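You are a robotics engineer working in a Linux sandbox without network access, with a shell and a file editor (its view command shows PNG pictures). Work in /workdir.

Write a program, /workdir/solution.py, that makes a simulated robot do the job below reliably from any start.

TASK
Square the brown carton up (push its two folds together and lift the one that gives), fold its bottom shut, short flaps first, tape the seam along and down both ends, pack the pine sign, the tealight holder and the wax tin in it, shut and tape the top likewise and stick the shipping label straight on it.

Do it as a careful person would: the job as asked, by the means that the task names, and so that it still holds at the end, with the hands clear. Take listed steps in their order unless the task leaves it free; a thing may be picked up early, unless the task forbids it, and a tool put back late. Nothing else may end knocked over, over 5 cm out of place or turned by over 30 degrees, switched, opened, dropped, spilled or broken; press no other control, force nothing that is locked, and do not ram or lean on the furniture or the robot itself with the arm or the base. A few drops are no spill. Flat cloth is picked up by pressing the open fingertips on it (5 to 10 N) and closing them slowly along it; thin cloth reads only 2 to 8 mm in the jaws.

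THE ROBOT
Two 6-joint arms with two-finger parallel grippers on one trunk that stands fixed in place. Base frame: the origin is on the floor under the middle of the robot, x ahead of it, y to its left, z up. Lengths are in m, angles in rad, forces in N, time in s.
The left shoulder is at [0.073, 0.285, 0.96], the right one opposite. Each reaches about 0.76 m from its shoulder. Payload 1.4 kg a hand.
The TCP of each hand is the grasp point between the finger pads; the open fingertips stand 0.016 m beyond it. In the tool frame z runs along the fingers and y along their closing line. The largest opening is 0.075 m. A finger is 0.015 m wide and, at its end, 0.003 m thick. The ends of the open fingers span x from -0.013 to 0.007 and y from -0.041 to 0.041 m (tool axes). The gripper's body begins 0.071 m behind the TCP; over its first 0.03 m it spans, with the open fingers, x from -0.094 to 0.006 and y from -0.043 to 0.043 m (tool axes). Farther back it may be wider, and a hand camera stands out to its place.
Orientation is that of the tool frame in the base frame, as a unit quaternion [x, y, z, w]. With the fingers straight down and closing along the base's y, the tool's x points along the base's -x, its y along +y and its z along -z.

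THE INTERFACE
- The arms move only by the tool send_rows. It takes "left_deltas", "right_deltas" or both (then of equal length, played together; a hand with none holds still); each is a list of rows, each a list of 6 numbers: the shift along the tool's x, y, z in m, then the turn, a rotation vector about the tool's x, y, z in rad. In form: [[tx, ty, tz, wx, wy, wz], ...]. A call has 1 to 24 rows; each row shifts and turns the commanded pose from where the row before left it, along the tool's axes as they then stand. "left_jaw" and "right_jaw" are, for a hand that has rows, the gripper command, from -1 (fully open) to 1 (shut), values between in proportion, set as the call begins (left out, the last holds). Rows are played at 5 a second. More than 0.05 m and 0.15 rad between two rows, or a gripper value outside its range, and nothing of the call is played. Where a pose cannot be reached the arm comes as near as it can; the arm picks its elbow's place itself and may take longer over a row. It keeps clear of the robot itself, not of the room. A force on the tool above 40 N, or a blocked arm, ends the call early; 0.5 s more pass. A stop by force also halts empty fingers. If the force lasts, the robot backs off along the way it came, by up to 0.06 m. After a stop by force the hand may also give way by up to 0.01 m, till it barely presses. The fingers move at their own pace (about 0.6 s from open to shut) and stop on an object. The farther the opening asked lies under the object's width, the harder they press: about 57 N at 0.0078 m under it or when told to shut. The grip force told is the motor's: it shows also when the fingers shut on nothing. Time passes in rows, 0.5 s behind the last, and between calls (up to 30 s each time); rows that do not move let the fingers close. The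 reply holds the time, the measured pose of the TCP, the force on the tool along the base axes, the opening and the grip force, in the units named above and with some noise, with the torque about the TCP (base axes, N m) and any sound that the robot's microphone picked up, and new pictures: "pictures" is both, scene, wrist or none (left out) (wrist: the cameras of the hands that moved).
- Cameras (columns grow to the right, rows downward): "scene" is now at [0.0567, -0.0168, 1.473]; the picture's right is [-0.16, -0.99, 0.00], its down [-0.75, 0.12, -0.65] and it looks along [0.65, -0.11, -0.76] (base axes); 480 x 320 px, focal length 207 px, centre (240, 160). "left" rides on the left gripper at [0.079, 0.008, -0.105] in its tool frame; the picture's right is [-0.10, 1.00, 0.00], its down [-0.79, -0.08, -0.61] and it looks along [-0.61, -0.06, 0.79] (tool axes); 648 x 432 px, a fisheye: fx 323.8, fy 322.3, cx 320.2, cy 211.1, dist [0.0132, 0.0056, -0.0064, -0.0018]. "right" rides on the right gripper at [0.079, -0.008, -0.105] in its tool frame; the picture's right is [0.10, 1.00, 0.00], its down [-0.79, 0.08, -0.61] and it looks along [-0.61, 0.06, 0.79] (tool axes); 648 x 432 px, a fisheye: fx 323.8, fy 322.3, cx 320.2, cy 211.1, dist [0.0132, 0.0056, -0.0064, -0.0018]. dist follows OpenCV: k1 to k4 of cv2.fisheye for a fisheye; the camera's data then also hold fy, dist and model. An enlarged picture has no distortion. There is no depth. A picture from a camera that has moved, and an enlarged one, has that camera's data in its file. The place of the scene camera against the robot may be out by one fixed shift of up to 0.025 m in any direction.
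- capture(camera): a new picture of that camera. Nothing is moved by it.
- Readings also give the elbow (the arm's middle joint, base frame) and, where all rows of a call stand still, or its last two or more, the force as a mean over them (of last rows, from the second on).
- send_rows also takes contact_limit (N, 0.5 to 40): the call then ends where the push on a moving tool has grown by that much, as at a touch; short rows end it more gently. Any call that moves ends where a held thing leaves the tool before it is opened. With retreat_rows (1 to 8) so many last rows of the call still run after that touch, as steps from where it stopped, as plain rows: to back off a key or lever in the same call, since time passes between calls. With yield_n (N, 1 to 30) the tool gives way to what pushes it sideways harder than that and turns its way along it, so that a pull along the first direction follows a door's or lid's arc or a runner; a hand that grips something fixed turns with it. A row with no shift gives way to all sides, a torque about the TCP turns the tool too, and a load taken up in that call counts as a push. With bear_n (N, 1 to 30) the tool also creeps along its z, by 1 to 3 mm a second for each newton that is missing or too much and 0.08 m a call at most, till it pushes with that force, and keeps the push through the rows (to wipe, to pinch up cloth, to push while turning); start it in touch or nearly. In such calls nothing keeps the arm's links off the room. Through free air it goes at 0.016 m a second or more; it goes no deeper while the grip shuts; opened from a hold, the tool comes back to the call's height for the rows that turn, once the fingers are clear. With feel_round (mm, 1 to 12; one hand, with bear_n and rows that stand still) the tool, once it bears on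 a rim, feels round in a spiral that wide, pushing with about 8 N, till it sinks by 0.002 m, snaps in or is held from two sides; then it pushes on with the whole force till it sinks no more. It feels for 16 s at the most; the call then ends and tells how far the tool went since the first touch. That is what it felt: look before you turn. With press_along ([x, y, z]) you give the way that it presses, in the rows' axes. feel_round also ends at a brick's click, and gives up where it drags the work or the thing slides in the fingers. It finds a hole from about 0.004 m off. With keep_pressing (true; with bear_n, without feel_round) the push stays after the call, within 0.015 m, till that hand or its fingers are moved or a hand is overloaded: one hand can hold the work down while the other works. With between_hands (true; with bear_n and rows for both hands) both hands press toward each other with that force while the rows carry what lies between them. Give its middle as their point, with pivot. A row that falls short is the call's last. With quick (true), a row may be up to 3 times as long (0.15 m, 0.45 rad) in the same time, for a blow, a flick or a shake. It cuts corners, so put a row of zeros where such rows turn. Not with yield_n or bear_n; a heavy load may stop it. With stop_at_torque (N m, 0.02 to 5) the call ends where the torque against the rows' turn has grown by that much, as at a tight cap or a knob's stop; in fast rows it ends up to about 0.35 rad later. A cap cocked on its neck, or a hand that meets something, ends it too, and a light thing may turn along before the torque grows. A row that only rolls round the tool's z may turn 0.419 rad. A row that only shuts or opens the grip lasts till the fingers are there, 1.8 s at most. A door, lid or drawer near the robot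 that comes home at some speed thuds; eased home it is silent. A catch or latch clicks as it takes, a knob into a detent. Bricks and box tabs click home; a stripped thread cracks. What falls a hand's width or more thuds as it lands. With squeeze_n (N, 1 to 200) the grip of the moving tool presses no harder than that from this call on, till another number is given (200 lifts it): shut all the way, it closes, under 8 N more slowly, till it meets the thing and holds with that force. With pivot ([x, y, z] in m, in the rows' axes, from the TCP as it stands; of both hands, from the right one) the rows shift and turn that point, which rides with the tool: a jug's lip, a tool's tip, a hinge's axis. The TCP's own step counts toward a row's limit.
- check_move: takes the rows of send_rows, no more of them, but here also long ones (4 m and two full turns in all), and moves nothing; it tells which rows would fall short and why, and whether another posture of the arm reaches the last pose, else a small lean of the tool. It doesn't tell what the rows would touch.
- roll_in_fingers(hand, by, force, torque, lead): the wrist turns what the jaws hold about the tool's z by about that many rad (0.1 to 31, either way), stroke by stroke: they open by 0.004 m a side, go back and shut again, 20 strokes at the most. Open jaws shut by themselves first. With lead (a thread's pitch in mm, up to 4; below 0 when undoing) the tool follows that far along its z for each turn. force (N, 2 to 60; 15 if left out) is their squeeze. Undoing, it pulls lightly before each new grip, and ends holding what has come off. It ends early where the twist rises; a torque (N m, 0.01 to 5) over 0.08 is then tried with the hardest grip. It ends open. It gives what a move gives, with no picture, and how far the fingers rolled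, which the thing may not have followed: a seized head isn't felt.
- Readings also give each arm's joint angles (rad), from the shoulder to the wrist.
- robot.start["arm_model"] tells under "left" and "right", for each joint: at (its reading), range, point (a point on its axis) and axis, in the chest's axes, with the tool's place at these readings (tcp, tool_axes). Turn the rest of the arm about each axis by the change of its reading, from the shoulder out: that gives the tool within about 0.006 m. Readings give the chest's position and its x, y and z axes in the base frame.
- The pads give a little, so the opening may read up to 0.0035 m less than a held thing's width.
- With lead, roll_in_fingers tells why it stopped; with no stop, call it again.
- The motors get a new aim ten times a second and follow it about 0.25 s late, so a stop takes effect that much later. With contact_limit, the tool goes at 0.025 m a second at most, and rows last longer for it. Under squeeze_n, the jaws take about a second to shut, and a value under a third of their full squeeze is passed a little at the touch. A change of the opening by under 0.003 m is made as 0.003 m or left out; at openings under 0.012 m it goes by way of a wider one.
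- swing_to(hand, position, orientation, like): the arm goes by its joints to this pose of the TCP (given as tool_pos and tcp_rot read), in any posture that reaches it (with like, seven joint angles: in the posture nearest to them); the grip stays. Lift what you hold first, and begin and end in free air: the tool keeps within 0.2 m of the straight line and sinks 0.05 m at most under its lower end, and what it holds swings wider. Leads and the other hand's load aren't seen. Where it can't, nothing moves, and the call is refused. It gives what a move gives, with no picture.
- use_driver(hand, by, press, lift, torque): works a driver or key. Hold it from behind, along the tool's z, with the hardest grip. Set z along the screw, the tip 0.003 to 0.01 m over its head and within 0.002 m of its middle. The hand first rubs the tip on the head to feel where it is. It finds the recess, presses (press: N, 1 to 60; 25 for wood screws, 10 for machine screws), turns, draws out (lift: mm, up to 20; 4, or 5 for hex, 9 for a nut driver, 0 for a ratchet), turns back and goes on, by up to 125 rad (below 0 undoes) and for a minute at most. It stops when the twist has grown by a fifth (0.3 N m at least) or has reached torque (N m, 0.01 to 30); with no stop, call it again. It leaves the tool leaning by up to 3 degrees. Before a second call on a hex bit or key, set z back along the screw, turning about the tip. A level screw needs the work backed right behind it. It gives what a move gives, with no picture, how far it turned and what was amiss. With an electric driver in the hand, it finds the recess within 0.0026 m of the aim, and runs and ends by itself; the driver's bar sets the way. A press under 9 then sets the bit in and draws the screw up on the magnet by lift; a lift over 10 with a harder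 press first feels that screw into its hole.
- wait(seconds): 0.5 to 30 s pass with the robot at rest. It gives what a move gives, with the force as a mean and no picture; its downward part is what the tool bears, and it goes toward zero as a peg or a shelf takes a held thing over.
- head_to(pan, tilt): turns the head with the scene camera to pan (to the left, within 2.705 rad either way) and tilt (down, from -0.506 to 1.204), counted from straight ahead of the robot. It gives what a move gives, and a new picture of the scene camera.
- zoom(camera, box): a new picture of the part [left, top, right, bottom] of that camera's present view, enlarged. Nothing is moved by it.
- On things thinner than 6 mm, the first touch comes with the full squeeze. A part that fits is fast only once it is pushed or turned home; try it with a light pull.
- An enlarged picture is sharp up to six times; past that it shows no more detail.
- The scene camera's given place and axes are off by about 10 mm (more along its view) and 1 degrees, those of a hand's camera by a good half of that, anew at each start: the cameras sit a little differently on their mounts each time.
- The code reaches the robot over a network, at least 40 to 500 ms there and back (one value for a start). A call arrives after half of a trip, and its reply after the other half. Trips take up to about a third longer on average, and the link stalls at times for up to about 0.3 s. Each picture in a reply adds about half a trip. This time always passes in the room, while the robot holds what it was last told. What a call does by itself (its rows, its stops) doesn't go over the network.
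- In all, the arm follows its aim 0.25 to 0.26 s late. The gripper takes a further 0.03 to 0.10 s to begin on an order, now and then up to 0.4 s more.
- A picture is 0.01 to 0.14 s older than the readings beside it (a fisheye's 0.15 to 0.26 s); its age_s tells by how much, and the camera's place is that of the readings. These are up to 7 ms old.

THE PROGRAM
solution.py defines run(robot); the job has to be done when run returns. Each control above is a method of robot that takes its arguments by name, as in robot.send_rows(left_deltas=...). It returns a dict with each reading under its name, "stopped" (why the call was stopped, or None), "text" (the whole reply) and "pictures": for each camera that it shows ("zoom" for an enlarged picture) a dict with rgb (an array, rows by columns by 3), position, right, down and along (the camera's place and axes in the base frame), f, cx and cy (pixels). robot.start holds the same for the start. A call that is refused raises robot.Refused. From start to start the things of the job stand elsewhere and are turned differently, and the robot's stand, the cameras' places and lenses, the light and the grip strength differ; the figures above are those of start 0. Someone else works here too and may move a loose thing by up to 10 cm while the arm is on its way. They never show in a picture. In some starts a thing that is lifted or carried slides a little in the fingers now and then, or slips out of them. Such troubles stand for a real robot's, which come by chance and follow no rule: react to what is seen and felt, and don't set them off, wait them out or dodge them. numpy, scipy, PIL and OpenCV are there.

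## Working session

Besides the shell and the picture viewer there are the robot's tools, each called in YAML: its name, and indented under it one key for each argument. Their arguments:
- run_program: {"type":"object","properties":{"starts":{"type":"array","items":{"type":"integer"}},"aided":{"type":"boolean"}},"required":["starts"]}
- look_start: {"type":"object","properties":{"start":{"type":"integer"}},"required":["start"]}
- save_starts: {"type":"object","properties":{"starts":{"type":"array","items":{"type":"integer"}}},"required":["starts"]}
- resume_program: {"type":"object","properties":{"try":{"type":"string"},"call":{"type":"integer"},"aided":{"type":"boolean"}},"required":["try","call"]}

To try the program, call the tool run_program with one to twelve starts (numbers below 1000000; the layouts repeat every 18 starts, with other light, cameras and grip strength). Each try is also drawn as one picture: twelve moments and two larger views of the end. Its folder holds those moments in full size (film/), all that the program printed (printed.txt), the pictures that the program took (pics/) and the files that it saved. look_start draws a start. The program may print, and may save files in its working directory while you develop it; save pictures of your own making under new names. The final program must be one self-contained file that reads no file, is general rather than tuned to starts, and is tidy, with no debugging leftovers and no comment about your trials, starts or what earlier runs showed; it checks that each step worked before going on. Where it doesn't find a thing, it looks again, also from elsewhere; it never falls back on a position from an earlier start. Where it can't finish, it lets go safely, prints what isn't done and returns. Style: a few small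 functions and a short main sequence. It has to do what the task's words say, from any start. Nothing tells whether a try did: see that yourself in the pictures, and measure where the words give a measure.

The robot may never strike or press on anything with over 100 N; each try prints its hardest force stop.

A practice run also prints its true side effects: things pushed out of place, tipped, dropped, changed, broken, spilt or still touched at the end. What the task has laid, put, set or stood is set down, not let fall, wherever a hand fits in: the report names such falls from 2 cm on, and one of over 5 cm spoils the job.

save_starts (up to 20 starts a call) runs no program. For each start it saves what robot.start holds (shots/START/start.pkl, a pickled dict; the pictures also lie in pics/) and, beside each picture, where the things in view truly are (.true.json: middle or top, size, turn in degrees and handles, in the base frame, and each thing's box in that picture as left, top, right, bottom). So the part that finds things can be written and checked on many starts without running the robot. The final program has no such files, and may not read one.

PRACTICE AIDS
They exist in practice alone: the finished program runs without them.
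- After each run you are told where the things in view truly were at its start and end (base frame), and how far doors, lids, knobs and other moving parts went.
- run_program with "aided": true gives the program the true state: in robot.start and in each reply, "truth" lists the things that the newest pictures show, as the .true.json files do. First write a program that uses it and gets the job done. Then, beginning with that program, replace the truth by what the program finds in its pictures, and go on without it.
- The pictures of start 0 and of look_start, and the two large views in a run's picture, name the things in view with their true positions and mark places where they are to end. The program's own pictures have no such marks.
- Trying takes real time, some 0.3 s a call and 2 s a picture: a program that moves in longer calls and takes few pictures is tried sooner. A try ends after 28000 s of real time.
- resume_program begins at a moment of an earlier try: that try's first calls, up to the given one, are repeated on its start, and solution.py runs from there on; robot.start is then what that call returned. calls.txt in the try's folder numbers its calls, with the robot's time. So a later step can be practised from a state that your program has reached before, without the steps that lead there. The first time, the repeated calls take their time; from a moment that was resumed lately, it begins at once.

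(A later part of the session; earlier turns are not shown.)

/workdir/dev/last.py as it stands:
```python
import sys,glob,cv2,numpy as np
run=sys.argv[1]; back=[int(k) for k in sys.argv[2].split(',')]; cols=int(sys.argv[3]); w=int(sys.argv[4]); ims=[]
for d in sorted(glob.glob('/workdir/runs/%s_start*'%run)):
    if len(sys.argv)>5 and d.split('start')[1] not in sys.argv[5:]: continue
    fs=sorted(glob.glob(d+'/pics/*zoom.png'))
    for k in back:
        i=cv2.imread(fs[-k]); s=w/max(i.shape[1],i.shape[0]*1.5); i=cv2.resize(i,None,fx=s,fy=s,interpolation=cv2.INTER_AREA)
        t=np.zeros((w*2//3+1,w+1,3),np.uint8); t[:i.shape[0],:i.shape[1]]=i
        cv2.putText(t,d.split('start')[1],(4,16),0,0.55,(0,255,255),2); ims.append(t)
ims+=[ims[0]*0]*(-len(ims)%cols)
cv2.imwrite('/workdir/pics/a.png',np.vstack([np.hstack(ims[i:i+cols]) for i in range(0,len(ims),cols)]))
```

run_program:
  starts: [2000,2001,2002,2003,2004,2005,2006,2007,2008,2009,2010,2011]

```text
start 2000: the program ran to its end; ended at 1206 s after 631 calls; force stops 0; side effects: none; picture: runs/246_start2000/film.png
truly, at the start (base frame, m): brown carton middle [0.426, -0.121, 0.742], turned -82.0 degrees; pine sign middle [0.388, -0.499, 0.764], turned 94.0 degrees; brown carton inside top [0.382, -0.127, 0.818], turned -82.0 degrees; tealight holder middle [0.507, -0.446, 0.775], turned 88.0 degrees; wax tin middle [0.51, -0.544, 0.769], turned 92.0 degrees; shipping label middle [0.559, 0.344, 0.83], turned -91.0 degrees; brown carton left bottom flap middle [0.338, -0.103, 0.748], turned to 0.0 degrees (shut 90.0, open 0.0); brown carton front bottom flap middle [0.338, -0.133, 0.742], turned to 0.0 degrees (shut 90.0, open 0.0); brown carton left wall middle [0.422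, -0.091, 0.748], turned to 2.0 degrees (shut 90.0, open 0.0); brown carton left top flap middle [0.506, -0.079, 0.748], turned to 0.0 degrees (shut 90.0, open 0.0); red tape gun middle [0.485, 0.205, 0.784], turned -1.0 degrees; brown carton back bottom flap middle [0.359, -0.282, 0.751], turned to 0.0 degrees (shut 90.0, open 0.0); red work board middle [0.458, -0.497, 0.747], turned 92.0 degrees; brown carton right bottom flap middle [0.367, -0.311, 0.744], turned to -0.0 degrees (shut 90.0, open 0.0); brown carton back wall middle [0.447, -0.269, 0.751], turned to 178.0 degrees (shut 90.0, open 0.0); black work board middle [0.493, 0.273, 0.747], turned -91.0 degrees
truly, at the end (base frame, m): brown carton middle [0.462, -0.032, 0.792], turned -98.0 degrees; pine sign middle [0.428, -0.026, 0.757], turned -99.0 degrees; shipping label middle [0.35, -0.018, 0.845], turned 171.0 degrees; red work board middle [0.458, -0.497, 0.747], turned 92.0 degrees; black work board middle [0.493, 0.273, 0.747], turned -91.0 degrees; label feeder middle [0.585, 0.344, 0.792], turned -91.0 degrees; brown carton right wall middle [0.371, -0.125, 0.792], turned to 91.9 degrees (shut 90.0, open 0.0)
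truly, parts that move: brown carton left bottom flap turns from 90 (shut) to 0 (open) degrees: 0 at the start, -43.5 to 172 on the way, 89.7 at the end; brown carton front bottom flap turns from 90 (shut) to 0 (open) degrees: 0 at the start, -0.4 to 90.6 on the way, 90.1 at the end; brown carton left wall turns from 90 (shut) to 0 (open) degrees: 2 at the start, 2 to 135 on the way, 91.9 at the end; brown carton left top flap turns from 90 (shut) to 0 (open) degrees: 0 at the start, -69.5 to 172 on the way, 93 at the end; brown carton back bottom flap turns from 90 (shut) to 0 (open) degrees: 0 at the start, -6.8 to 90.5 on the way, 90 at the end; brown carton right bottom flap turns from 90 (shut) to 0 (open) degrees: -0 at the start, -44.3 to 172 on the way, 89.8 at the end; brown carton back wall turns from 90 (shut) to 0 (open) degrees: 178 at the start, 45 to 178 on the way, 88.1 at the end; brown carton back top flap turns from 90 (shut) to 0 (open) degrees: 0 at the start, -1.2 to 90.5 on the way, 90.3 at the end
The carton is packed, taped and labelled.

start 2001: the program ran to its end; ended at 1175 s after 633 calls; force stops 0; side effects: none; picture: runs/246_start2001/film.png
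truly, at the start (base frame, m): pine sign middle [0.529, -0.335, 0.764], turned -68.0 degrees; brown carton inside top [0.348, 0.069, 0.818], turned -96.0 degrees; tealight holder middle [0.433, -0.423, 0.775], turned -74.0 degrees; wax tin middle [0.399, -0.331, 0.769], turned -70.0 degrees; shipping label middle [0.569, 0.495, 0.83], turned -93.0 degrees; brown carton back bottom flap middle [0.289, -0.076, 0.751], turned to 0.0 degrees (shut 90.0, open 0.0); brown carton left bottom flap middle [0.311, 0.103, 0.748], turned to 0.0 degrees (shut 90.0, open 0.0); brown carton front bottom flap middle [0.304, 0.074, 0.742], turned to 0.0 degrees (shut 90.0, open 0.0); brown carton back wall middle [0.378, -0.084, 0.751], turned to 178.0 degrees (shut 90.0, open 0.0); brown carton left wall middle [0.396, 0.095, 0.748], turned to 2.0 degrees (shut 90.0, open 0.0); brown carton back top flap middle [0.466, -0.093, 0.751], turned to 0.0 degrees (shut 90.0, open 0.0); brown carton left top flap middle [0.48, 0.086, 0.748], turned to 0.0 degrees (shut 90.0, open 0.0); brown carton front top flap middle [0.481, 0.056, 0.742], turned to 0.0 degrees (shut 90.0, open 0.0); red work board middle [0.463, -0.359, 0.747], turned -70.0 degrees; red tape gun middle [0.491, 0.358, 0.784], turned -3.0 degrees; carton leaflet middle [0.689, 0.014, 0.873], turned -91.0 degrees
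truly, at the end (base frame, m): brown carton middle [0.459, 0.021, 0.792], turned -101.0 degrees; brown carton inside top [0.384, 0.035, 0.748], turned -101.0 degrees; tealight holder middle [0.347, 0.035, 0.764], turned 78.0 degrees; wax tin middle [0.414, 0.027, 0.78], turned 63.0 degrees; shipping label middle [0.354, 0.029, 0.845], turned 169.0 degrees; red work board middle [0.463, -0.359, 0.747], turned -70.0 degrees; black work board middle [0.5, 0.426, 0.747], turned -93.0 degrees; red tape gun middle [0.494, 0.361, 0.784], turned -2.0 degrees; label feeder middle [0.595, 0.493, 0.792], turned -93.0 degrees
truly, parts that move: brown carton back bottom flap turns from 90 (shut) to 0 (open) degrees: 0 at the start, -11.9 to 90.5 on the way, 90 at the end; brown carton left bottom flap turns from 90 (shut) to 0 (open) degrees: 0 at the start, -44.1 to 172 on the way, 89.7 at the end; brown carton front bottom flap turns from 90 (shut) to 0 (open) degrees: 0 at the start, -0.3 to 90.4 on the way, 90 at the end; brown carton back wall turns from 90 (shut) to 0 (open) degrees: 178 at the start, 45 to 178 on the way, 92.5 at the end; brown carton left wall turns from 90 (shut) to 0 (open) degrees: 2 at the start, 2 to 135 on the way, 87.5 at the end; brown carton back top flap turns from 90 (shut) to 0 (open) degrees: 0 at the start, 0 to 90.5 on the way, 90.3 at the end; brown carton left top flap turns from 90 (shut) to 0 (open) degrees: 0 at the start, -69.6 to 172 on the way, 92.9 at the end; brown carton front top flap turns from 90 (shut) to 0 (open) degrees: 0 at the start, -2.6 to 90.4 on the way, 90.4 at the end
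The carton is packed, taped and labelled.

start 2002: the program ran to its end; ended at 1332 s after 699 calls; force stops 0; side effects: none; picture: runs/246_start2002/film.png
truly, at the start (base frame, m): pine sign middle [0.517, -0.491, 0.764], turned -33.0 degrees; brown carton inside top [0.453, -0.12, 0.818], turned -94.0 degrees; tealight holder middle [0.49, -0.618, 0.775], turned -39.0 degrees; wax tin middle [0.409, -0.562, 0.769], turned -35.0 degrees; shipping label middle [0.588, 0.34, 0.83], turned -95.0 degrees; brown carton left bottom flap middle [0.415, -0.087, 0.748], turned to 0.0 degrees (shut 90.0, open 0.0); brown carton back bottom flap middle [0.399, -0.266, 0.751], turned to 0.0 degrees (shut 90.0, open 0.0); brown carton front bottom flap middle [0.409, -0.117, 0.742], turned to 0.0 degrees (shut 90.0, open 0.0); brown carton back wall middle [0.487, -0.272, 0.751], turned to 178.0 degrees (shut 90.0, open 0.0); brown carton left wall middle [0.499, -0.093, 0.748], turned to 2.0 degrees (shut 90.0, open 0.0); brown carton back top flap middle [0.576, -0.278, 0.751], turned to 0.0 degrees (shut 90.0, open 0.0); red tape gun middle [0.504, 0.207, 0.784], turned -5.0 degrees; brown carton left top flap middle [0.584, -0.099, 0.748], turned to 0.0 degrees (shut 90.0, open 0.0); brown carton front top flap middle [0.586, -0.129, 0.742], turned to 0.0 degrees (shut 90.0, open 0.0); red work board middle [0.477, -0.548, 0.747], turned -35.0 degrees; black work board middle [0.516, 0.274, 0.747], turned -95.0 degrees
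truly, at the end (base frame, m): brown carton middle [0.511, -0.026, 0.792], turned -98.0 degrees; shipping label middle [0.412, -0.022, 0.845], turned 171.0 degrees; red work board middle [0.477, -0.548, 0.747], turned -35.0 degrees; black work board middle [0.516, 0.274, 0.747], turned -95.0 degrees
truly, parts that move: brown carton left bottom flap turns from 90 (shut) to 0 (open) degrees: 0 at the start, -43.5 to 172 on the way, 89.7 at the end; brown carton back bottom flap turns from 90 (shut) to 0 (open) degrees: 0 at the start, -13.3 to 90.6 on the way, 90 at the end; brown carton front bottom flap turns from 90 (shut) to 0 (open) degrees: 0 at the start, -0.3 to 90.6 on the way, 90 at the end; brown carton back wall turns from 90 (shut) to 0 (open) degrees: 178 at the start, 45 to 178 on the way, 88.6 at the end; brown carton left wall turns from 90 (shut) to 0 (open) degrees: 2 at the start, 2 to 135 on the way, 91.4 at the end; brown carton back top flap turns from 90 (shut) to 0 (open) degrees: 0 at the start, -0.7 to 90.5 on the way, 90.3 at the end; brown carton left top flap turns from 90 (shut) to 0 (open) degrees: 0 at the start, -69.3 to 172 on the way, 93.3 at the end; brown carton front top flap turns from 90 (shut) to 0 (open) degrees: 0 at the start, -1.8 to 90.4 on the way, 90.4 at the end
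Trouble packing the wax tin: the arm was stopped: stopped in row 5 (right hand): the held thing left the tool; the commanded pose is now the measured one
The carton is packed, taped and labelled.

start 2003: the program ran to its end; ended at 1194 s after 660 calls; force stops 0; side effects: none; picture: runs/246_start2003/film.png
truly, at the start (base frame, m): pine sign middle [0.377, -0.387, 0.764], turned 84.0 degrees; brown carton inside top [0.402, 0.066, 0.818], turned -104.0 degrees; tealight holder middle [0.502, -0.354, 0.775], turned 78.0 degrees; wax tin middle [0.489, -0.451, 0.769], turned 82.0 degrees; shipping label middle [0.571, 0.445, 0.83], turned -85.0 degrees; brown carton left bottom flap middle [0.369, 0.105, 0.748], turned to 0.0 degrees (shut 90.0, open 0.0); brown carton front bottom flap middle [0.359, 0.077, 0.742], turned to 0.0 degrees (shut 90.0, open 0.0); brown carton left wall middle [0.452, 0.085, 0.748], turned to 2.0 degrees (shut 90.0, open 0.0); brown carton back bottom flap middle [0.323, -0.069, 0.751], turned to 0.0 degrees (shut 90.0, open 0.0); brown carton back wall middle [0.41, -0.09, 0.751], turned to 178.0 degrees (shut 90.0, open 0.0); brown carton left top flap middle [0.535, 0.065, 0.748], turned to 0.0 degrees (shut 90.0, open 0.0); brown carton back top flap middle [0.496, -0.111, 0.751], turned to 0.0 degrees (shut 90.0, open 0.0); red tape gun middle [0.511, 0.3, 0.784], turned 5.0 degrees; black work board middle [0.512, 0.368, 0.747], turned -85.0 degrees; red work board middle [0.446, -0.396, 0.747], turned 82.0 degrees; carton leaflet middle [0.694, -0.012, 0.873], turned -89.0 degrees
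truly, at the end (base frame, m): brown carton middle [0.455, 0.014, 0.792], turned -99.0 degrees; brown carton inside top [0.379, 0.026, 0.748], turned -99.0 degrees; shipping label middle [0.352, 0.024, 0.845], turned 172.0 degrees; red work board middle [0.446, -0.396, 0.747], turned 82.0 degrees; black work board middle [0.511, 0.368, 0.747], turned -85.0 degrees; red tape gun middle [0.512, 0.3, 0.784], turned 6.0 degrees; label feeder middle [0.596, 0.447, 0.792], turned -85.0 degrees; brown carton left wall middle [0.395, 0.132, 0.792], turned to 90.3 degrees (shut 90.0, open 0.0)
truly, parts that move: brown carton left bottom flap turns from 90 (shut) to 0 (open) degrees: 0 at the start, -45.3 to 172 on the way, 89.7 at the end; brown carton front bottom flap turns from 90 (shut) to 0 (open) degrees: 0 at the start, 0 to 90.5 on the way, 90 at the end; brown carton left wall turns from 90 (shut) to 0 (open) degrees: 2 at the start, 2 to 135 on the way, 90.3 at the end; brown carton back bottom flap turns from 90 (shut) to 0 (open) degrees: 0 at the start, -11.2 to 90.6 on the way, 90 at the end; brown carton back wall turns from 90 (shut) to 0 (open) degrees: 178 at the start, 45 to 178 on the way, 89.7 at the end; brown carton left top flap turns from 90 (shut) to 0 (open) degrees: 0 at the start, -69.5 to 172 on the way, 95.6 at the end; brown carton back top flap turns from 90 (shut) to 0 (open) degrees: 0 at the start, -1.8 to 90.9 on the way, 90.5 at the end; brown carton front top flap turns from 90 (shut) to 0 (open) degrees: 0 at the start, -2.1 to 90.9 on the way, 90.7 at the end
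The carton is packed, taped and labelled.

start 2004: the program ran to its end; ended at 1160 s after 645 calls; force stops 0; side effects: none; picture: runs/246_start2004/film.png
truly, at the start (base frame, m): pine sign middle [0.513, -0.523, 0.764], turned -168.0 degrees; brown carton inside top [0.466, 0.028, 0.818], turned -107.0 degrees; tealight holder middle [0.442, -0.414, 0.775], turned -174.0 degrees; wax tin middle [0.538, -0.396, 0.769], turned -170.0 degrees; shipping label middle [0.646, 0.452, 0.83], turned -87.0 degrees; brown carton front bottom flap middle [0.424, 0.041, 0.742], turned to 0.0 degrees (shut 90.0, open 0.0); brown carton left bottom flap middle [0.436, 0.069, 0.748], turned to 0.0 degrees (shut 90.0, open 0.0); brown carton back bottom flap middle [0.38, -0.102, 0.751], turned to 0.0 degrees (shut 90.0, open 0.0); brown carton right bottom flap middle [0.374, -0.132, 0.744], turned to -0.0 degrees (shut 90.0, open 0.0); brown carton left wall middle [0.518, 0.044, 0.748], turned to 2.0 degrees (shut 90.0, open 0.0); brown carton back wall middle [0.464, -0.128, 0.751], turned to 178.0 degrees (shut 90.0, open 0.0); red work board middle [0.5, -0.454, 0.747], turned -170.0 degrees; brown carton right wall middle [0.456, -0.157, 0.744], turned to 2.0 degrees (shut 90.0, open 0.0); brown carton left top flap middle [0.599, 0.019, 0.748], turned to 0.0 degrees (shut 90.0, open 0.0); brown carton front top flap middle [0.594, -0.011, 0.742], turned to 0.0 degrees (shut 90.0, open 0.0); brown carton back top flap middle [0.549, -0.154, 0.751], turned to 0.0 degrees (shut 90.0, open 0.0)
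truly, at the end (base frame, m): brown carton middle [0.476, 0.02, 0.792], turned -97.0 degrees; pine sign middle [0.433, 0.027, 0.757], turned -98.0 degrees; brown carton inside top [0.4, 0.03, 0.748], turned -97.0 degrees; tealight holder middle [0.36, 0.036, 0.764], turned -9.0 degrees; wax tin middle [0.428, 0.023, 0.78], turned -26.0 degrees; shipping label middle [0.373, 0.031, 0.845], turned 172.0 degrees; red work board middle [0.5, -0.455, 0.747], turned -170.0 degrees
truly, parts that move: brown carton front bottom flap turns from 90 (shut) to 0 (open) degrees: 0 at the start, -1.5 to 90.5 on the way, 90.1 at the end; brown carton left bottom flap turns from 90 (shut) to 0 (open) degrees: 0 at the start, -44.6 to 172 on the way, 89.8 at the end; brown carton back bottom flap turns from 90 (shut) to 0 (open) degrees: 0 at the start, -9.1 to 90.4 on the way, 90.1 at the end; brown carton right bottom flap turns from 90 (shut) to 0 (open) degrees: -0 at the start, -43.4 to 172 on the way, 89.8 at the end; brown carton left wall turns from 90 (shut) to 0 (open) degrees: 2 at the start, 2 to 135 on the way, 92.2 at the end; brown carton back wall turns from 90 (shut) to 0 (open) degrees: 178 at the start, 45 to 178 on the way, 87.8 at the end; brown carton right wall turns from 90 (shut) to 0 (open) degrees: 2 at the start, 2 to 135 on the way, 92.2 at the end; brown carton left top flap turns from 90 (shut) to 0 (open) degrees: 0 at the start, -69.1 to 172 on the way, 92.1 at the end
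The carton is packed, taped and labelled.

start 2005: the program ran to its end; ended at 1114 s after 630 calls; force stops 0; side effects: none; picture: runs/246_start2005/film.png
truly, at the start (base frame, m): pine sign middle [0.495, -0.566, 0.764], turned 175.0 degrees; brown carton inside top [0.409, -0.025, 0.818], turned -86.0 degrees; tealight holder middle [0.461, -0.44, 0.775], turned 169.0 degrees; wax tin middle [0.558, -0.453, 0.769], turned 173.0 degrees; shipping label middle [0.563, 0.333, 0.83], turned -93.0 degrees; brown carton back bottom flap middle [0.375, -0.177, 0.751], turned to 0.0 degrees (shut 90.0, open 0.0); brown carton left bottom flap middle [0.367, 0.003, 0.748], turned to 0.0 degrees (shut 90.0, open 0.0); brown carton front bottom flap middle [0.365, -0.028, 0.742], turned to 0.0 degrees (shut 90.0, open 0.0); brown carton back wall middle [0.464, -0.171, 0.751], turned to 178.0 degrees (shut 90.0, open 0.0); brown carton left wall middle [0.452, 0.008, 0.748], turned to 2.0 degrees (shut 90.0, open 0.0); red tape gun middle [0.484, 0.197, 0.784], turned -3.0 degrees; brown carton back top flap middle [0.553, -0.166, 0.751], turned to 0.0 degrees (shut 90.0, open 0.0); brown carton left top flap middle [0.537, 0.014, 0.748], turned to 0.0 degrees (shut 90.0, open 0.0); brown carton front top flap middle [0.543, -0.016, 0.742], turned to 0.0 degrees (shut 90.0, open 0.0); black work board middle [0.494, 0.264, 0.747], turned -93.0 degrees; red work board middle [0.504, -0.496, 0.747], turned 173.0 degrees
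truly, at the end (base frame, m): brown carton middle [0.48, -0.035, 0.792], turned -98.0 degrees; pine sign middle [0.434, -0.029, 0.757], turned -101.0 degrees; brown carton inside top [0.404, -0.025, 0.748], turned -98.0 degrees; tealight holder middle [0.368, -0.021, 0.764], turned -99.0 degrees; wax tin middle [0.434, -0.032, 0.78], turned -9.0 degrees; shipping label middle [0.377, -0.036, 0.845], turned 171.0 degrees; red work board middle [0.504, -0.496, 0.747], turned 173.0 degrees; black work board middle [0.494, 0.264, 0.747], turned -93.0 degrees; brown carton right wall middle [0.39, -0.129, 0.792], turned to 91.3 degrees (shut 90.0, open 0.0)
truly, parts that move: brown carton back bottom flap turns from 90 (shut) to 0 (open) degrees: 0 at the start, -10.9 to 90.5 on the way, 90 at the end; brown carton left bottom flap turns from 90 (shut) to 0 (open) degrees: 0 at the start, -43.5 to 172 on the way, 89.7 at the end; brown carton front bottom flap turns from 90 (shut) to 0 (open) degrees: 0 at the start, -0.4 to 90.5 on the way, 90 at the end; brown carton back wall turns from 90 (shut) to 0 (open) degrees: 178 at the start, 45 to 178 on the way, 88.7 at the end; brown carton left wall turns from 90 (shut) to 0 (open) degrees: 2 at the start, 2 to 135 on the way, 91.3 at the end; brown carton back top flap turns from 90 (shut) to 0 (open) degrees: 0 at the start, -0.3 to 90.4 on the way, 90 at the end; brown carton left top flap turns from 90 (shut) to 0 (open) degrees: 0 at the start, -69.4 to 171 on the way, 92.5 at the end; brown carton front top flap turns from 90 (shut) to 0 (open) degrees: 0 at the start, -4.5 to 90.5 on the way, 90.5 at the end
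The carton is packed, taped and labelled.

start 2006: the program ran to its end; ended at 1173 s after 632 calls; force stops 0; side effects: none; picture: runs/246_start2006/film.png
truly, at the start (base frame, m): pine sign middle [0.448, -0.312, 0.764], turned 33.0 degrees; brown carton inside top [0.312, 0.089, 0.818], turned -88.0 degrees; tealight holder middle [0.552, -0.39, 0.775], turned 27.0 degrees; wax tin middle [0.467, -0.44, 0.769], turned 31.0 degrees; shipping label middle [0.481, 0.473, 0.83], turned -90.0 degrees; brown carton left bottom flap middle [0.271, 0.118, 0.748], turned to 0.0 degrees (shut 90.0, open 0.0); brown carton left wall middle [0.356, 0.121, 0.748], turned to 2.0 degrees (shut 90.0, open 0.0); brown carton front bottom flap middle [0.268, 0.088, 0.742], turned to 0.0 degrees (shut 90.0, open 0.0); brown carton left top flap middle [0.441, 0.124, 0.748], turned to 0.0 degrees (shut 90.0, open 0.0); brown carton front top flap middle [0.446, 0.094, 0.742], turned to 0.0 degrees (shut 90.0, open 0.0); brown carton back bottom flap middle [0.274, -0.062, 0.751], turned to 0.0 degrees (shut 90.0, open 0.0); brown carton back wall middle [0.363, -0.059, 0.751], turned to 178.0 degrees (shut 90.0, open 0.0); red tape gun middle [0.409, 0.334, 0.784], turned 0.0 degrees; red work board middle [0.483, -0.373, 0.747], turned 31.0 degrees; brown carton right bottom flap middle [0.279, -0.092, 0.744], turned to -0.0 degrees (shut 90.0, open 0.0); brown carton right wall middle [0.364, -0.089, 0.744], turned to 2.0 degrees (shut 90.0, open 0.0)
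truly, at the end (base frame, m): brown carton middle [0.458, 0.008, 0.792], turned -100.0 degrees; pine sign middle [0.422, 0.022, 0.757], turned 78.0 degrees; brown carton inside top [0.382, 0.021, 0.748], turned -100.0 degrees; tealight holder middle [0.348, 0.034, 0.764], turned 163.0 degrees; wax tin middle [0.415, 0.018, 0.78], turned 152.0 degrees; shipping label middle [0.355, 0.025, 0.845], turned 169.0 degrees; black work board middle [0.416, 0.402, 0.747], turned -90.0 degrees; red tape gun middle [0.412, 0.336, 0.784], turned -1.0 degrees; label feeder middle [0.507, 0.473, 0.792], turned -90.0 degrees; red work board middle [0.486, -0.381, 0.747], turned 29.0 degrees; brown carton left wall middle [0.401, 0.13, 0.792], turned to 92.1 degrees (shut 90.0, open 0.0)
truly, parts that move: brown carton left bottom flap turns from 90 (shut) to 0 (open) degrees: 0 at the start, -43.9 to 172 on the way, 89.7 at the end; brown carton left wall turns from 90 (shut) to 0 (open) degrees: 2 at the start, 2 to 135 on the way, 92.1 at the end; brown carton front bottom flap turns from 90 (shut) to 0 (open) degrees: 0 at the start, 0 to 90.5 on the way, 90 at the end; brown carton left top flap turns from 90 (shut) to 0 (open) degrees: 0 at the start, -69.5 to 169.8 on the way, 91.8 at the end; brown carton front top flap turns from 90 (shut) to 0 (open) degrees: 0 at the start, -2.1 to 90.5 on the way, 90.5 at the end; brown carton back bottom flap turns from 90 (shut) to 0 (open) degrees: 0 at the start, -4.6 to 90.4 on the way, 90 at the end; brown carton back wall turns from 90 (shut) to 0 (open) degrees: 178 at the start, 45 to 178 on the way, 87.9 at the end; brown carton right bottom flap turns from 90 (shut) to 0 (open) degrees: -0 at the start, -43.7 to 172 on the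 way, 89.9 at the end
The carton is packed, taped and labelled.

start 2007: the program ran to its end; ended at 852 s after 502 calls; force stops 0; side effects: order sign was dropped, not set down; pine sign was let fall 13 cm into its place; picture: runs/246_start2007/film.png
truly, at the start (base frame, m): pine sign middle [0.41, -0.355, 0.764], turned 16.0 degrees; brown carton inside top [0.332, -0.01, 0.818], turned -88.0 degrees; tealight holder middle [0.489, -0.459, 0.775], turned 10.0 degrees; wax tin middle [0.394, -0.484, 0.769], turned 14.0 degrees; shipping label middle [0.566, 0.392, 0.83], turned -89.0 degrees; brown carton left bottom flap middle [0.29, 0.019, 0.748], turned to 0.0 degrees (shut 90.0, open 0.0); brown carton front bottom flap middle [0.288, -0.012, 0.742], turned to 0.0 degrees (shut 90.0, open 0.0); brown carton left wall middle [0.375, 0.022, 0.748], turned to 2.0 degrees (shut 90.0, open 0.0); brown carton left top flap middle [0.46, 0.024, 0.748], turned to 0.0 degrees (shut 90.0, open 0.0); red work board middle [0.428, -0.423, 0.747], turned 14.0 degrees; brown carton front top flap middle [0.465, -0.006, 0.742], turned to 0.0 degrees (shut 90.0, open 0.0); brown carton back bottom flap middle [0.293, -0.161, 0.751], turned to 0.0 degrees (shut 90.0, open 0.0); brown carton back wall middle [0.381, -0.158, 0.751], turned to 178.0 degrees (shut 90.0, open 0.0); brown carton right bottom flap middle [0.297, -0.191, 0.744], turned to -0.0 degrees (shut 90.0, open 0.0); brown carton right wall middle [0.382, -0.189, 0.744], turned to 2.0 degrees (shut 90.0, open 0.0); red tape gun middle [0.496, 0.252, 0.784], turned 1.0 degrees
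truly, at the end (base frame, m): brown carton middle [0.464, -0.085, 0.792], turned -89.0 degrees; pine sign middle [0.518, -0.272, 0.761], turned 46.0 degrees; brown carton inside top [0.388, -0.086, 0.748], turned -89.0 degrees; tealight holder middle [0.489, -0.459, 0.775], turned 10.0 degrees; wax tin middle [0.394, -0.484, 0.769], turned 14.0 degrees; shipping label middle [0.566, 0.392, 0.83], turned -89.0 degrees; red work board middle [0.428, -0.423, 0.747], turned 14.0 degrees; brown carton right top flap middle [0.389, -0.207, 0.873], turned to -25.9 degrees (shut 90.0, open 0.0); brown carton right wall middle [0.389, -0.191, 0.792], turned to 91.7 degrees (shut 90.0, open 0.0); black work board middle [0.502, 0.319, 0.747], turned -89.0 degrees; brown carton back top flap middle [0.311, -0.082, 0.881], turned to 1.1 degrees (shut 90.0, open 0.0); label feeder middle [0.592, 0.393, 0.792], turned -89.0 degrees; red tape gun middle [0.504, 0.255, 0.784], turned 1.0 degrees
truly, parts that move: brown carton left bottom flap turns from 90 (shut) to 0 (open) degrees: 0 at the start, -44.1 to 172 on the way, 90.4 at the end; brown carton front bottom flap turns from 90 (shut) to 0 (open) degrees: 0 at the start, -0.9 to 90.5 on the way, 90.3 at the end; brown carton left wall turns from 90 (shut) to 0 (open) degrees: 2 at the start, 2 to 135 on the way, 91.7 at the end; brown carton left top flap turns from 90 (shut) to 0 (open) degrees: 0 at the start, -70 to 0 on the way, -26.2 at the end; brown carton front top flap turns from 90 (shut) to 0 (open) degrees: 0 at the start, -2 to 4.3 on the way, -1.4 at the end; brown carton back bottom flap turns from 90 (shut) to 0 (open) degrees: 0 at the start, -10.7 to 90.5 on the way, 90 at the end; brown carton back wall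 turns from 90 (shut) to 0 (open) degrees: 178 at the start, 45 to 178 on the way, 88.3 at the end; brown carton right bottom flap turns from 90 (shut) to 0 (open) degrees: -0 at the start, -44.5 to 172 on the way, 92.1 at the end
Trouble packing the pine sign: the arm was stopped: stopped in row 8 (right hand): the held thing left the tool; the commanded pose is now the measured one
Trouble packing the pine sign: it does not stay in its place
Trouble packing the pine sign: the fingers have come down on the pine sign
Trouble packing the pine sign: it does not stay in its place
Not done: packing the pine sign; packing the tealight holder; packing the wax tin; folding the short top flaps; shutting and taping the top; putting the tape gun back; laying the label on; rubbing the label on.

start 2008: the program ran to its end; ended at 1373 s after 622 calls; force stops 0; side effects: none; picture: runs/246_start2008/film.png
truly, at the start (base frame, m): pine sign middle [0.325, -0.369, 0.764], turned 123.0 degrees; brown carton inside top [0.357, 0.189, 0.818], turned -96.0 degrees; tealight holder middle [0.402, -0.265, 0.775], turned 117.0 degrees; wax tin middle [0.452, -0.349, 0.769], turned 121.0 degrees; shipping label middle [0.493, 0.548, 0.83], turned -93.0 degrees; brown carton left bottom flap middle [0.32, 0.223, 0.748], turned to 0.0 degrees (shut 90.0, open 0.0); brown carton left wall middle [0.405, 0.214, 0.748], turned to 2.0 degrees (shut 90.0, open 0.0); brown carton front bottom flap middle [0.313, 0.194, 0.742], turned to 0.0 degrees (shut 90.0, open 0.0); brown carton back bottom flap middle [0.297, 0.045, 0.751], turned to 0.0 degrees (shut 90.0, open 0.0); red tape gun middle [0.414, 0.412, 0.784], turned -3.0 degrees; brown carton left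 top flap middle [0.489, 0.205, 0.748], turned to 0.0 degrees (shut 90.0, open 0.0); brown carton back wall middle [0.386, 0.035, 0.751], turned to 178.0 degrees (shut 90.0, open 0.0); brown carton front top flap middle [0.49, 0.175, 0.742], turned to 0.0 degrees (shut 90.0, open 0.0); brown carton back top flap middle [0.474, 0.026, 0.751], turned to 0.0 degrees (shut 90.0, open 0.0); black work board middle [0.424, 0.48, 0.747], turned -93.0 degrees; carton leaflet middle [0.643, 0.098, 0.873], turned -90.0 degrees
truly, at the end (base frame, m): brown carton middle [0.453, 0.018, 0.792], turned -100.0 degrees; pine sign middle [0.407, 0.026, 0.757], turned -101.0 degrees; brown carton inside top [0.378, 0.031, 0.748], turned -100.0 degrees; tealight holder middle [0.339, 0.033, 0.764], turned -101.0 degrees; wax tin middle [0.408, 0.023, 0.78], turned -116.0 degrees; shipping label middle [0.35, 0.027, 0.845], turned 170.0 degrees; red tape gun middle [0.417, 0.417, 0.784], turned -3.0 degrees; black work board middle [0.425, 0.48, 0.747], turned -93.0 degrees; red work board middle [0.385, -0.334, 0.747], turned 121.0 degrees; label feeder middle [0.519, 0.547, 0.792], turned -93.0 degrees; brown carton left wall middle [0.396, 0.135, 0.792], turned to 88.5 degrees (shut 90.0, open 0.0)
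truly, parts that move: brown carton left bottom flap turns from 90 (shut) to 0 (open) degrees: 0 at the start, -44.2 to 172 on the way, 89.7 at the end; brown carton left wall turns from 90 (shut) to 0 (open) degrees: 2 at the start, 2 to 135 on the way, 88.5 at the end; brown carton front bottom flap turns from 90 (shut) to 0 (open) degrees: 0 at the start, -1.5 to 90.7 on the way, 90 at the end; brown carton back bottom flap turns from 90 (shut) to 0 (open) degrees: 0 at the start, -5.5 to 90.6 on the way, 90 at the end; brown carton left top flap turns from 90 (shut) to 0 (open) degrees: 0 at the start, -69.4 to 172 on the way, 95.8 at the end; brown carton back wall turns from 90 (shut) to 0 (open) degrees: 178 at the start, 45 to 178 on the way, 91.5 at the end; brown carton front top flap turns from 90 (shut) to 0 (open) degrees: 0 at the start, -2.8 to 90.6 on the way, 90.6 at the end; brown carton back top flap turns from 90 (shut) to 0 (open) degrees: 0 at the start, -0.1 to 90.6 on the way, 90 at the end
The carton is packed, taped and labelled.

start 2009: the program ran to its end; ended at 1210 s after 664 calls; force stops 0; side effects: none; picture: runs/246_start2009/film.png
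truly, at the start (base frame, m): pine sign middle [0.487, -0.344, 0.764], turned -94.0 degrees; brown carton inside top [0.356, 0.029, 0.818], turned -97.0 degrees; tealight holder middle [0.362, -0.38, 0.775], turned -100.0 degrees; wax tin middle [0.373, -0.283, 0.769], turned -96.0 degrees; shipping label middle [0.54, 0.426, 0.83], turned -86.0 degrees; brown carton left bottom flap middle [0.319, 0.064, 0.748], turned to 0.0 degrees (shut 90.0, open 0.0); brown carton back wall middle [0.382, -0.125, 0.751], turned to 178.0 degrees (shut 90.0, open 0.0); brown carton back bottom flap middle [0.294, -0.114, 0.751], turned to 0.0 degrees (shut 90.0, open 0.0); brown carton front bottom flap middle [0.312, 0.035, 0.742], turned to 0.0 degrees (shut 90.0, open 0.0); brown carton left wall middle [0.404, 0.054, 0.748], turned to 2.0 degrees (shut 90.0, open 0.0); brown carton back top flap middle [0.47, -0.135, 0.751], turned to 0.0 degrees (shut 90.0, open 0.0); red work board middle [0.418, -0.336, 0.747], turned -96.0 degrees; brown carton left top flap middle [0.488, 0.044, 0.748], turned to 0.0 degrees (shut 90.0, open 0.0); brown carton front top flap middle [0.488, 0.013, 0.742], turned to 0.0 degrees (shut 90.0, open 0.0); red tape gun middle [0.479, 0.281, 0.784], turned 4.0 degrees; black work board middle [0.481, 0.349, 0.747], turned -86.0 degrees
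truly, at the end (base frame, m): brown carton middle [0.459, 0.019, 0.792], turned -101.0 degrees; brown carton inside top [0.383, 0.034, 0.748], turned -101.0 degrees; shipping label middle [0.355, 0.023, 0.845], turned 168.0 degrees; red work board middle [0.418, -0.336, 0.747], turned -96.0 degrees; black work board middle [0.481, 0.349, 0.747], turned -86.0 degrees; label feeder middle [0.567, 0.428, 0.792], turned -86.0 degrees; red tape gun middle [0.485, 0.279, 0.784], turned 5.0 degrees; brown carton left wall middle [0.403, 0.136, 0.792], turned to 87.6 degrees (shut 90.0, open 0.0)
truly, parts that move: brown carton left bottom flap turns from 90 (shut) to 0 (open) degrees: 0 at the start, -44.1 to 172 on the way, 89.7 at the end; brown carton back wall turns from 90 (shut) to 0 (open) degrees: 178 at the start, 45 to 178 on the way, 92.4 at the end; brown carton back bottom flap turns from 90 (shut) to 0 (open) degrees: 0 at the start, -10.3 to 90.5 on the way, 90 at the end; brown carton front bottom flap turns from 90 (shut) to 0 (open) degrees: 0 at the start, -1.5 to 90.4 on the way, 90 at the end; brown carton left wall turns from 90 (shut) to 0 (open) degrees: 2 at the start, 2 to 135 on the way, 87.6 at the end; brown carton back top flap turns from 90 (shut) to 0 (open) degrees: 0 at the start, 0 to 90.5 on the way, 90.1 at the end; brown carton left top flap turns from 90 (shut) to 0 (open) degrees: 0 at the start, -68.8 to 172 on the way, 92 at the end; brown carton front top flap turns from 90 (shut) to 0 (open) degrees: 0 at the start, -4.1 to 90.4 on the way, 90.4 at the end
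The carton is packed, taped and labelled.

start 2010: the program ran to its end; ended at 1510 s after 659 calls; force stops 1, the hardest at 40 N; side effects: none; picture: runs/246_start2010/film.png
truly, at the start (base frame, m): pine sign middle [0.435, -0.473, 0.764], turned 84.0 degrees; brown carton inside top [0.381, -0.048, 0.818], turned -86.0 degrees; tealight holder middle [0.56, -0.44, 0.775], turned 78.0 degrees; wax tin middle [0.548, -0.537, 0.769], turned 82.0 degrees; shipping label middle [0.562, 0.39, 0.83], turned -100.0 degrees; brown carton left bottom flap middle [0.338, -0.02, 0.748], turned to 0.0 degrees (shut 90.0, open 0.0); brown carton front bottom flap middle [0.337, -0.051, 0.742], turned to 0.0 degrees (shut 90.0, open 0.0); brown carton left wall middle [0.423, -0.014, 0.748], turned to 2.0 degrees (shut 90.0, open 0.0); brown carton left top flap middle [0.508, -0.008, 0.748], turned to 0.0 degrees (shut 90.0, open 0.0); brown carton back bottom flap middle [0.347, -0.2, 0.751], turned to 0.0 degrees (shut 90.0, open 0.0); brown carton front top flap middle [0.514, -0.038, 0.742], turned to 0.0 degrees (shut 90.0, open 0.0); brown carton back wall middle [0.436, -0.194, 0.751], turned to 178.0 degrees (shut 90.0, open 0.0); brown carton right bottom flap middle [0.353, -0.23, 0.744], turned to -0.0 degrees (shut 90.0, open 0.0); red tape gun middle [0.468, 0.264, 0.784], turned -10.0 degrees; red work board middle [0.504, -0.483, 0.747], turned 82.0 degrees; brown carton back top flap middle [0.524, -0.188, 0.751], turned to 0.0 degrees (shut 90.0, open 0.0)
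truly, at the end (base frame, m): brown carton middle [0.452, 0.022, 0.792], turned -100.0 degrees; brown carton inside top [0.377, 0.036, 0.748], turned -100.0 degrees; shipping label middle [0.346, 0.029, 0.845], turned 169.0 degrees; red work board middle [0.504, -0.483, 0.747], turned 82.0 degrees; black work board middle [0.486, 0.33, 0.747], turned -100.0 degrees; red tape gun middle [0.473, 0.267, 0.784], turned -9.0 degrees; label feeder middle [0.588, 0.385, 0.792], turned -99.0 degrees; brown carton left wall middle [0.395, 0.14, 0.792], turned to 89.0 degrees (shut 90.0, open 0.0)
truly, parts that move: brown carton left bottom flap turns from 90 (shut) to 0 (open) degrees: 0 at the start, -45.2 to 172 on the way, 89.7 at the end; brown carton front bottom flap turns from 90 (shut) to 0 (open) degrees: 0 at the start, 0 to 90.6 on the way, 90.1 at the end; brown carton left wall turns from 90 (shut) to 0 (open) degrees: 2 at the start, 2 to 135 on the way, 89 at the end; brown carton left top flap turns from 90 (shut) to 0 (open) degrees: 0 at the start, -69.9 to 172 on the way, 97.5 at the end; brown carton back bottom flap turns from 90 (shut) to 0 (open) degrees: 0 at the start, -11.1 to 90.8 on the way, 90 at the end; brown carton front top flap turns from 90 (shut) to 0 (open) degrees: 0 at the start, -2.8 to 90.8 on the way, 90.7 at the end; brown carton back wall turns from 90 (shut) to 0 (open) degrees: 178 at the start, 45 to 178 on the way, 91 at the end; brown carton right bottom flap turns from 90 (shut) to 0 (open) degrees: -0 at the start, -43.7 to 172 on the way, 89.9 at the end
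Trouble squaring the carton up: the arm was stopped: stopped in row 8 (right hand): the force on the tool passed its limit at 40 N (the readings are from after the stop); the commanded pose is now the measured one
The carton is packed, taped and labelled.

start 2011: the program ran to its end; ended at 1321 s after 670 calls; force stops 0; side effects: none; picture: runs/246_start2011/film.png
truly, at the start (base frame, m): brown carton middle [0.452, 0.008, 0.742], turned -80.0 degrees; pine sign middle [0.571, -0.465, 0.764], turned -73.0 degrees; brown carton inside top [0.408, 0.0, 0.818], turned -80.0 degrees; tealight holder middle [0.469, -0.545, 0.775], turned -79.0 degrees; wax tin middle [0.443, -0.451, 0.769], turned -75.0 degrees; shipping label middle [0.629, 0.382, 0.83], turned -92.0 degrees; red work board middle [0.504, -0.484, 0.747], turned -75.0 degrees; black work board middle [0.562, 0.312, 0.747], turned -92.0 degrees; red tape gun middle [0.553, 0.245, 0.784], turned -2.0 degrees; label feeder middle [0.655, 0.381, 0.792], turned -92.0 degrees; brown carton right bottom flap middle [0.4, -0.184, 0.744], turned to -0.0 degrees (shut 90.0, open 0.0); brown carton back bottom flap middle [0.391, -0.155, 0.751], turned to 0.0 degrees (shut 90.0, open 0.0)
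truly, at the end (base frame, m): brown carton middle [0.472, 0.016, 0.792], turned -98.0 degrees; pine sign middle [0.428, 0.008, 0.757], turned 81.0 degrees; brown carton inside top [0.396, 0.027, 0.748], turned -98.0 degrees; tealight holder middle [0.36, 0.033, 0.764], turned 81.0 degrees; wax tin middle [0.428, 0.023, 0.78], turned 46.0 degrees; shipping label middle [0.372, 0.034, 0.845], turned 171.0 degrees; red work board middle [0.504, -0.484, 0.747], turned -75.0 degrees; brown carton left wall middle [0.411, 0.135, 0.792], turned to 92.0 degrees (shut 90.0, open 0.0); black work board middle [0.562, 0.313, 0.747], turned -92.0 degrees
truly, parts that move: brown carton right bottom flap turns from 90 (shut) to 0 (open) degrees: -0 at the start, -45 to 172 on the way, 89.7 at the end; brown carton back bottom flap turns from 90 (shut) to 0 (open) degrees: 0 at the start, -8.5 to 90.5 on the way, 90 at the end; brown carton front top flap turns from 90 (shut) to 0 (open) degrees: 0 at the start, -2 to 90.5 on the way, 90.5 at the end; brown carton left top flap turns from 90 (shut) to 0 (open) degrees: 0 at the start, -69.7 to 172 on the way, 93.2 at the end; brown carton left wall turns from 90 (shut) to 0 (open) degrees: 2 at the start, 2 to 135 on the way, 92 at the end; brown carton back top flap turns from 90 (shut) to 0 (open) degrees: 0 at the start, -0.5 to 90.5 on the way, 90.2 at the end; brown carton back wall turns from 90 (shut) to 0 (open) degrees: 178 at the start, 45 to 178 on the way, 88 at the end; brown carton left bottom flap turns from 90 (shut) to 0 (open) degrees: 0 at the start, -44.7 to 172 on the way, 89.7 at the end
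The carton is packed, taped and labelled.
```

```bash
cd /workdir && cp solution.py final_246.py && python3 dev/last.py 246 1 3 520; cat src/i_pack.py | cut -c1-220; ls runs/246_start2007 runs/246_start2007/film; tail -75 runs/246_start2007/calls.txt | awk '{printf "%s %s %s; ", $1,$2,$4}'
```

```text
# ---------------------------------------------------------------- packing

# How a thing may be gripped (height, offsets, turns), and where it is put (how far from the middle, the hand's lean, on what level).
Stowage = namedtuple('Stowage', 'grip offs spins across tilt level')
STOWAGE = {'pine sign': Stowage(0.005, (0, -0.02, 0.02), (0, 180), 0.032, 16, 0.008),
           'tealight holder': Stowage(0.022, (0,), (0, 90, 180, 270), -0.028, -9, 0.013),
           'wax tin': Stowage(0.009, (0,), range(0, 360, 15), 0.032, 14, 0.027)}
FINGER_BACKS = np.array([(x, k * y, z) for k in (-1, 1) for *xs, y, z in ((-0.013, 0.007, 0.041, 0.016), (-0.022, 0.007, 0.05, -0.015)) for x in xs])


def packing_place(arms, eyes):
    """As near to the right shoulder as the goods' board allows."""
    def at(y):
        return Carton(on_table([eyes.site[0], y]), 0, UPRIGHT)

    return at(*best(lambda y: min(board_gaps(arms, at(y))[1], 0.03) - 0.2 * abs(y + 0.08), np.arange(-0.08, 0.04, 0.01))).foot


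def to_neighbours(arms, name, points):
    return min([1] + [arms.things[other].gap(points).min() for other in GOODS if other in arms.things and other != name])


def grasp_room(arms, pose):
    q = joints('right', [pose])[0][0]
    return min(0.01, (q - EASY_LOW)[2] / 20 + 0.01, arms.room([*GOODS, 'red board'], 0.075, right=[pose, pose.back(0.06)]))


def best_grasp(arms, name, good):
    """A grasp by its sides, from above, where its neighbours leave room for the fingers."""
    def grasp(off, spin, ahead, aside):
        axes = good.axes @ yawed(spin) @ turn(LEFT, -ahead) @ turn(AHEAD, aside) @ down()
        return Pose(good.middle + good.axes @ [off, 0, plan.grip + 0.015 * sin(abs(aside)) - good.half[2]], axes)

    def merit(off, spin, ahead, aside):
        pose = grasp(off, spin, ahead, aside)
        beside = min(0.012, to_neighbours(arms, name, pose.tcp + FINGER_BACKS @ pose.axes.T))
        as_now = pose.axes[:, 1] @ arms.aim('right').axes[:, 1]
        return grasp_room(arms, pose) + beside / 2 - 0.1 * abs(off) - 0.0002 * abs(ahead) - 0.0001 * abs(aside) + 0.0002 * as_now

    plan = STOWAGE[name]
    return grasp(*best(merit, plan.offs, plan.spins, (0, -7, 7), (0, -7, 7)))


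def draw_near(arms, eyes, name):
    """Drag a thing that an upright hand cannot reach to a better place, with the fingertips on its top."""
    def fingers(good, height, force=0.0):
        axes = yawed(yaw_of(good.middle - root)) @ turn(LEFT, -np.interp(norm((good.middle - root)[:2]), [0.45, 0.62], [10, 42])) @ down()
        return Pose(good.middle + (good.half[2] + height) * UP, axes, -force * UP)

    def moved(x, y):
        return good._replace(middle=good.middle + [x, y, 0])

    def merit(*by):
        to = moved(*by)
        outline = np.vstack([to.corners(), to.middle + np.outer([-1, 0, 1], to.half[0] * to.axes[:, 0]) / 2])
        clear = min(0.025, to_neighbours(arms, name, outline), arms.things['carton'].gap(to.middle) - 0.06)
        return clear - max(0.48, norm((to.middle - root)[:2])) - 3 * max(0, board.gap(on_table(to.middle)) + 0.02) - 0.2 * norm(by)

    root, board = shoulder('right', AS_TOLD), arms.things['red board']
    good = approach(arms, lambda: eyes.good(name), lambda good: dict(right=fingers(good, 0.04)), opening=0)
    goal = moved(*best(merit, *2 * [np.arange(-0.08, 0.081, 0.01)]))
    arms.move(step=0.008, rest=1, right=[fingers(good, 0), fingers(good, -0.006, 4)])
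    arms.move(step=0.008, rest=1, right=fingers(goal, -0.006, 4))
    arms.move(step=0.012, right=[fingers(goal, 0), fingers(goal, 0.05)])
    arms.things[name] = goal


def pick_good(arms, eyes, name):
    """Lift one of the goods; gives its width between the fingers."""
    length, width, height = GOODS[name]
    for other in list(GOODS)[list(GOODS).index(name) + 1:]:
        eyes.good(other)
    for _ in range(2):
        if grasp_room(arms, best_grasp(arms, name, eyes.good(name))) < 0.003:
            draw_near(arms, eyes, name)
    good = approach(arms, lambda: eyes.good(name), lambda good: dict(right=best_grasp(arms, name, good).back(0.06)), opening=0.075)
    pose = best_grasp(arms, name, good)
    expect(grasp_room(arms, pose) > -0.004, f'the {name} is out of reach')
    if pose.axes[:, 1] @ arms.aim('right').axes[:, 1] < cos(25):
        arms.travel(right=pose.back(0.06))
    for above in (0.043, 0.03):
        arms.move(step=0.01, rest=1, right=pose.back(above))
        arms.trim('right', AHEAD, LEFT)
    arms.move(step=0.007, rest=1, right=pose)
    expect(arms.lag('right')[2] > -0.009, f'the fingers have come down on the {name}')
    arms.grip(right=0)
    held = min((width, height), key=lambda size: abs(arms.gap('right') - size))
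    expect(abs(arms.gap('right') - held) < 0.007, f'the {name} is not between the fingers')
    line = good.middle + np.outer([-0.5, 0, 0.5], (length - width) * good.axes[:, 0])
    arms.arm['right'].take([(*((point - pose.tcp) @ pose.axes), 0.03) for point in line], 0.6, ZERO, pose)
    arms.things.pop(name)
    eyes.lifted.add(name)
    arms.move(step=0.015, right=pose.back(0.05))
    return held


def stow_good(arms, eyes, name, width):
    """Lower it through the carton's middle, where alone the hand has room, and lean the hand to set it down at one side."""
    def inside(box, k, height, aside=0):
        lowest = plan.level + plan.grip + 0.026 * sin(abs(k * plan.tilt))
        axes = box.axes @ turn(AHEAD, aside) @ turn(LEFT, -k * plan.tilt) @ down(90)
        return Pose(box.foot + k * plan.across * box.across + (lowest + height) * UP, axes)

    def above_carton(box):
        return inside(box, 0, 0.205 - plan.level, *best(lambda aside: min(0.15, joints('right', [inside(box, 0, 0.2, aside)])[1][0]), (0, 4, 8, 12)))

    plan = STOWAGE[name]
    box = approach(arms, eyes.carton_place, lambda box: dict(right=above_carton(box)))
    arms.move(step=0.012, rest=1, right=inside(box, 0, 0.125 - plan.level))
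    arms.trim('right', AHEAD, LEFT)
    arms.move(step=0.01, rest=1, right=[inside(box, 0.2, 0.07 - plan.level), inside(box, 1, 0.012)])
    arms.trim('right')
    arms.move(step=0.005, rest=2, right=inside(box, 1, -0.004))  # DEV log(arms, 'set %s' % fmt(1000 * arms.lag('right')))
    expect(arms.lag('right')[2] > (-0.04 if eyes.retries else -0.025) and abs(arms.gap('right') - width) < 0.007, f'the {name} does not get to the bottom')
    arms.arm['right'].take()
    arms.grip(right=width + 0.009)
    arms.move(step=0.012, right=[inside(box, 1, 0).back(0.035), inside(box, 0.2, 0.09 - plan.level), inside(box, 0, 0.125 - plan.level), above_carton(box)])


def open_up(arms, eyes):
    """Bring the carton near the goods and splay its short flaps, to make room for the hand."""
    ease_short_flaps(arms, eyes, packing_place(arms, eyes), (-70, -25))
    arms.park()


def uncover(arms, eyes, name):
    """Whether a good lies on the table. The carton is drawn aside if it may hide the good or keep the hand from it."""
    with contextlib.suppress(Trouble):
        if arms.things['carton'].gap(eyes.good(name).middle) > 0.05:
            return True
    tow(arms, eyes, packing_place(arms, eyes) + 0.11 * LEFT, 0, 'left')
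    arms.park('left')
    with contextlib.suppress(Trouble):
        return eyes.good(name) is not None


def pack(arms, eyes, name):
    expect(name not in eyes.lifted or uncover(arms, eyes, name), f'the {name} is not found')
    width, place = pick_good(arms, eyes, name), packing_place(arms, eyes)
    if eyes.box.foot[1] > place[1] + 0.05:
        arms.travel(right=Pose(arms.things['red board'].middle + 0.11 * UP, arms.aim('right').axes))
        tow(arms, eyes, place, 0, 'left')
        arms.park('left')
    try:
        stow_good(arms, eyes, name, width)
    except Trouble:
        beside = eyes.box.block().gap(on_table(arms.where('right')) + 0.1 * UP)
        if arms.gap('right') > 0.01 or beside > 0.02:
            raise
        let_go(arms, eyes)
        if beside > -0.045 and uncover(arms, eyes, name):
            raise
        print(f'The {name} has slipped out into the carton.')
    arms.park('right')  # DEV overlay(eyes.look(eyes.box.middle, 0.12), 'in'); print([(n[:4], fmt(1000 * (t['centre'] - eyes.box.foot)), t['tilt']) for n, t in eyes.th().items() if n in GOODS])
runs/246_start2007:
calls.txt
film
film.png
pics
printed.txt
solution.py

runs/246_start2007/film:
00_0s.png
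01_27s.png
02_64s.png
03_105s.png
04_155s.png
05_215s.png
06_302s.png
07_424s.png
08_583s.png
09_683s.png
10_769s.png
11_852s.png
428 761.0 zoom; 429 762.8 send_rows; 430 764.4 send_rows; 431 766.0 send_rows; 432 767.7 send_rows; 433 768.8 head_to; 434 769.0 zoom; 435 769.3 zoom; 436 769.7 zoom; 437 771.1 zoom; 438 771.3 zoom; 439 771.6 zoom; 440 771.8 zoom; 441 772.1 zoom; 442 773.8 send_rows; 443 773.9 zoom; 444 774.5 zoom; 445 774.8 zoom; 446 777.4 send_rows; 447 777.5 zoom; 448 779.0 send_rows; 449 780.2 send_rows; 450 782.0 send_rows; 451 783.4 send_rows; 452 785.0 send_rows; 453 786.7 send_rows; 454 789.1 send_rows; 455 790.2 head_to; 456 790.4 zoom; 457 790.7 zoom; 458 791.0 zoom; 459 792.5 zoom; 460 792.8 zoom; 461 794.5 send_rows; 462 794.6 zoom; 463 795.1 zoom; 464 795.4 zoom; 465 795.6 zoom; 466 795.9 zoom; 467 797.7 send_rows; 468 797.8 zoom; 469 798.3 zoom; 470 800.9 send_rows; 471 801.0 zoom; 472 803.5 send_rows; 473 803.7 zoom; 474 804.2 zoom; 475 807.1 send_rows; 476 807.2 zoom; 477 809.8 send_rows; 478 809.9 zoom; 479 811.8 send_rows; 480 811.9 zoom; 481 813.5 send_rows; 482 815.1 send_rows; 483 816.7 send_rows; 484 819.3 send_rows; 485 819.4 zoom; 486 819.6 zoom; 487 825.3 send_rows; 488 827.9 send_rows; 489 828.0 zoom; 490 830.2 send_rows; 491 832.1 send_rows; 492 833.3 send_rows; 493 837.3 send_rows; 494 840.1 send_rows; 495 841.4 send_rows; 496 842.6 send_rows; 497 843.8 send_rows; 498 844.6 send_rows; 499 846.5 send_rows; 500 847.9 send_rows; 501 851.9 send_rows; 502 852.0 zoom; 
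```

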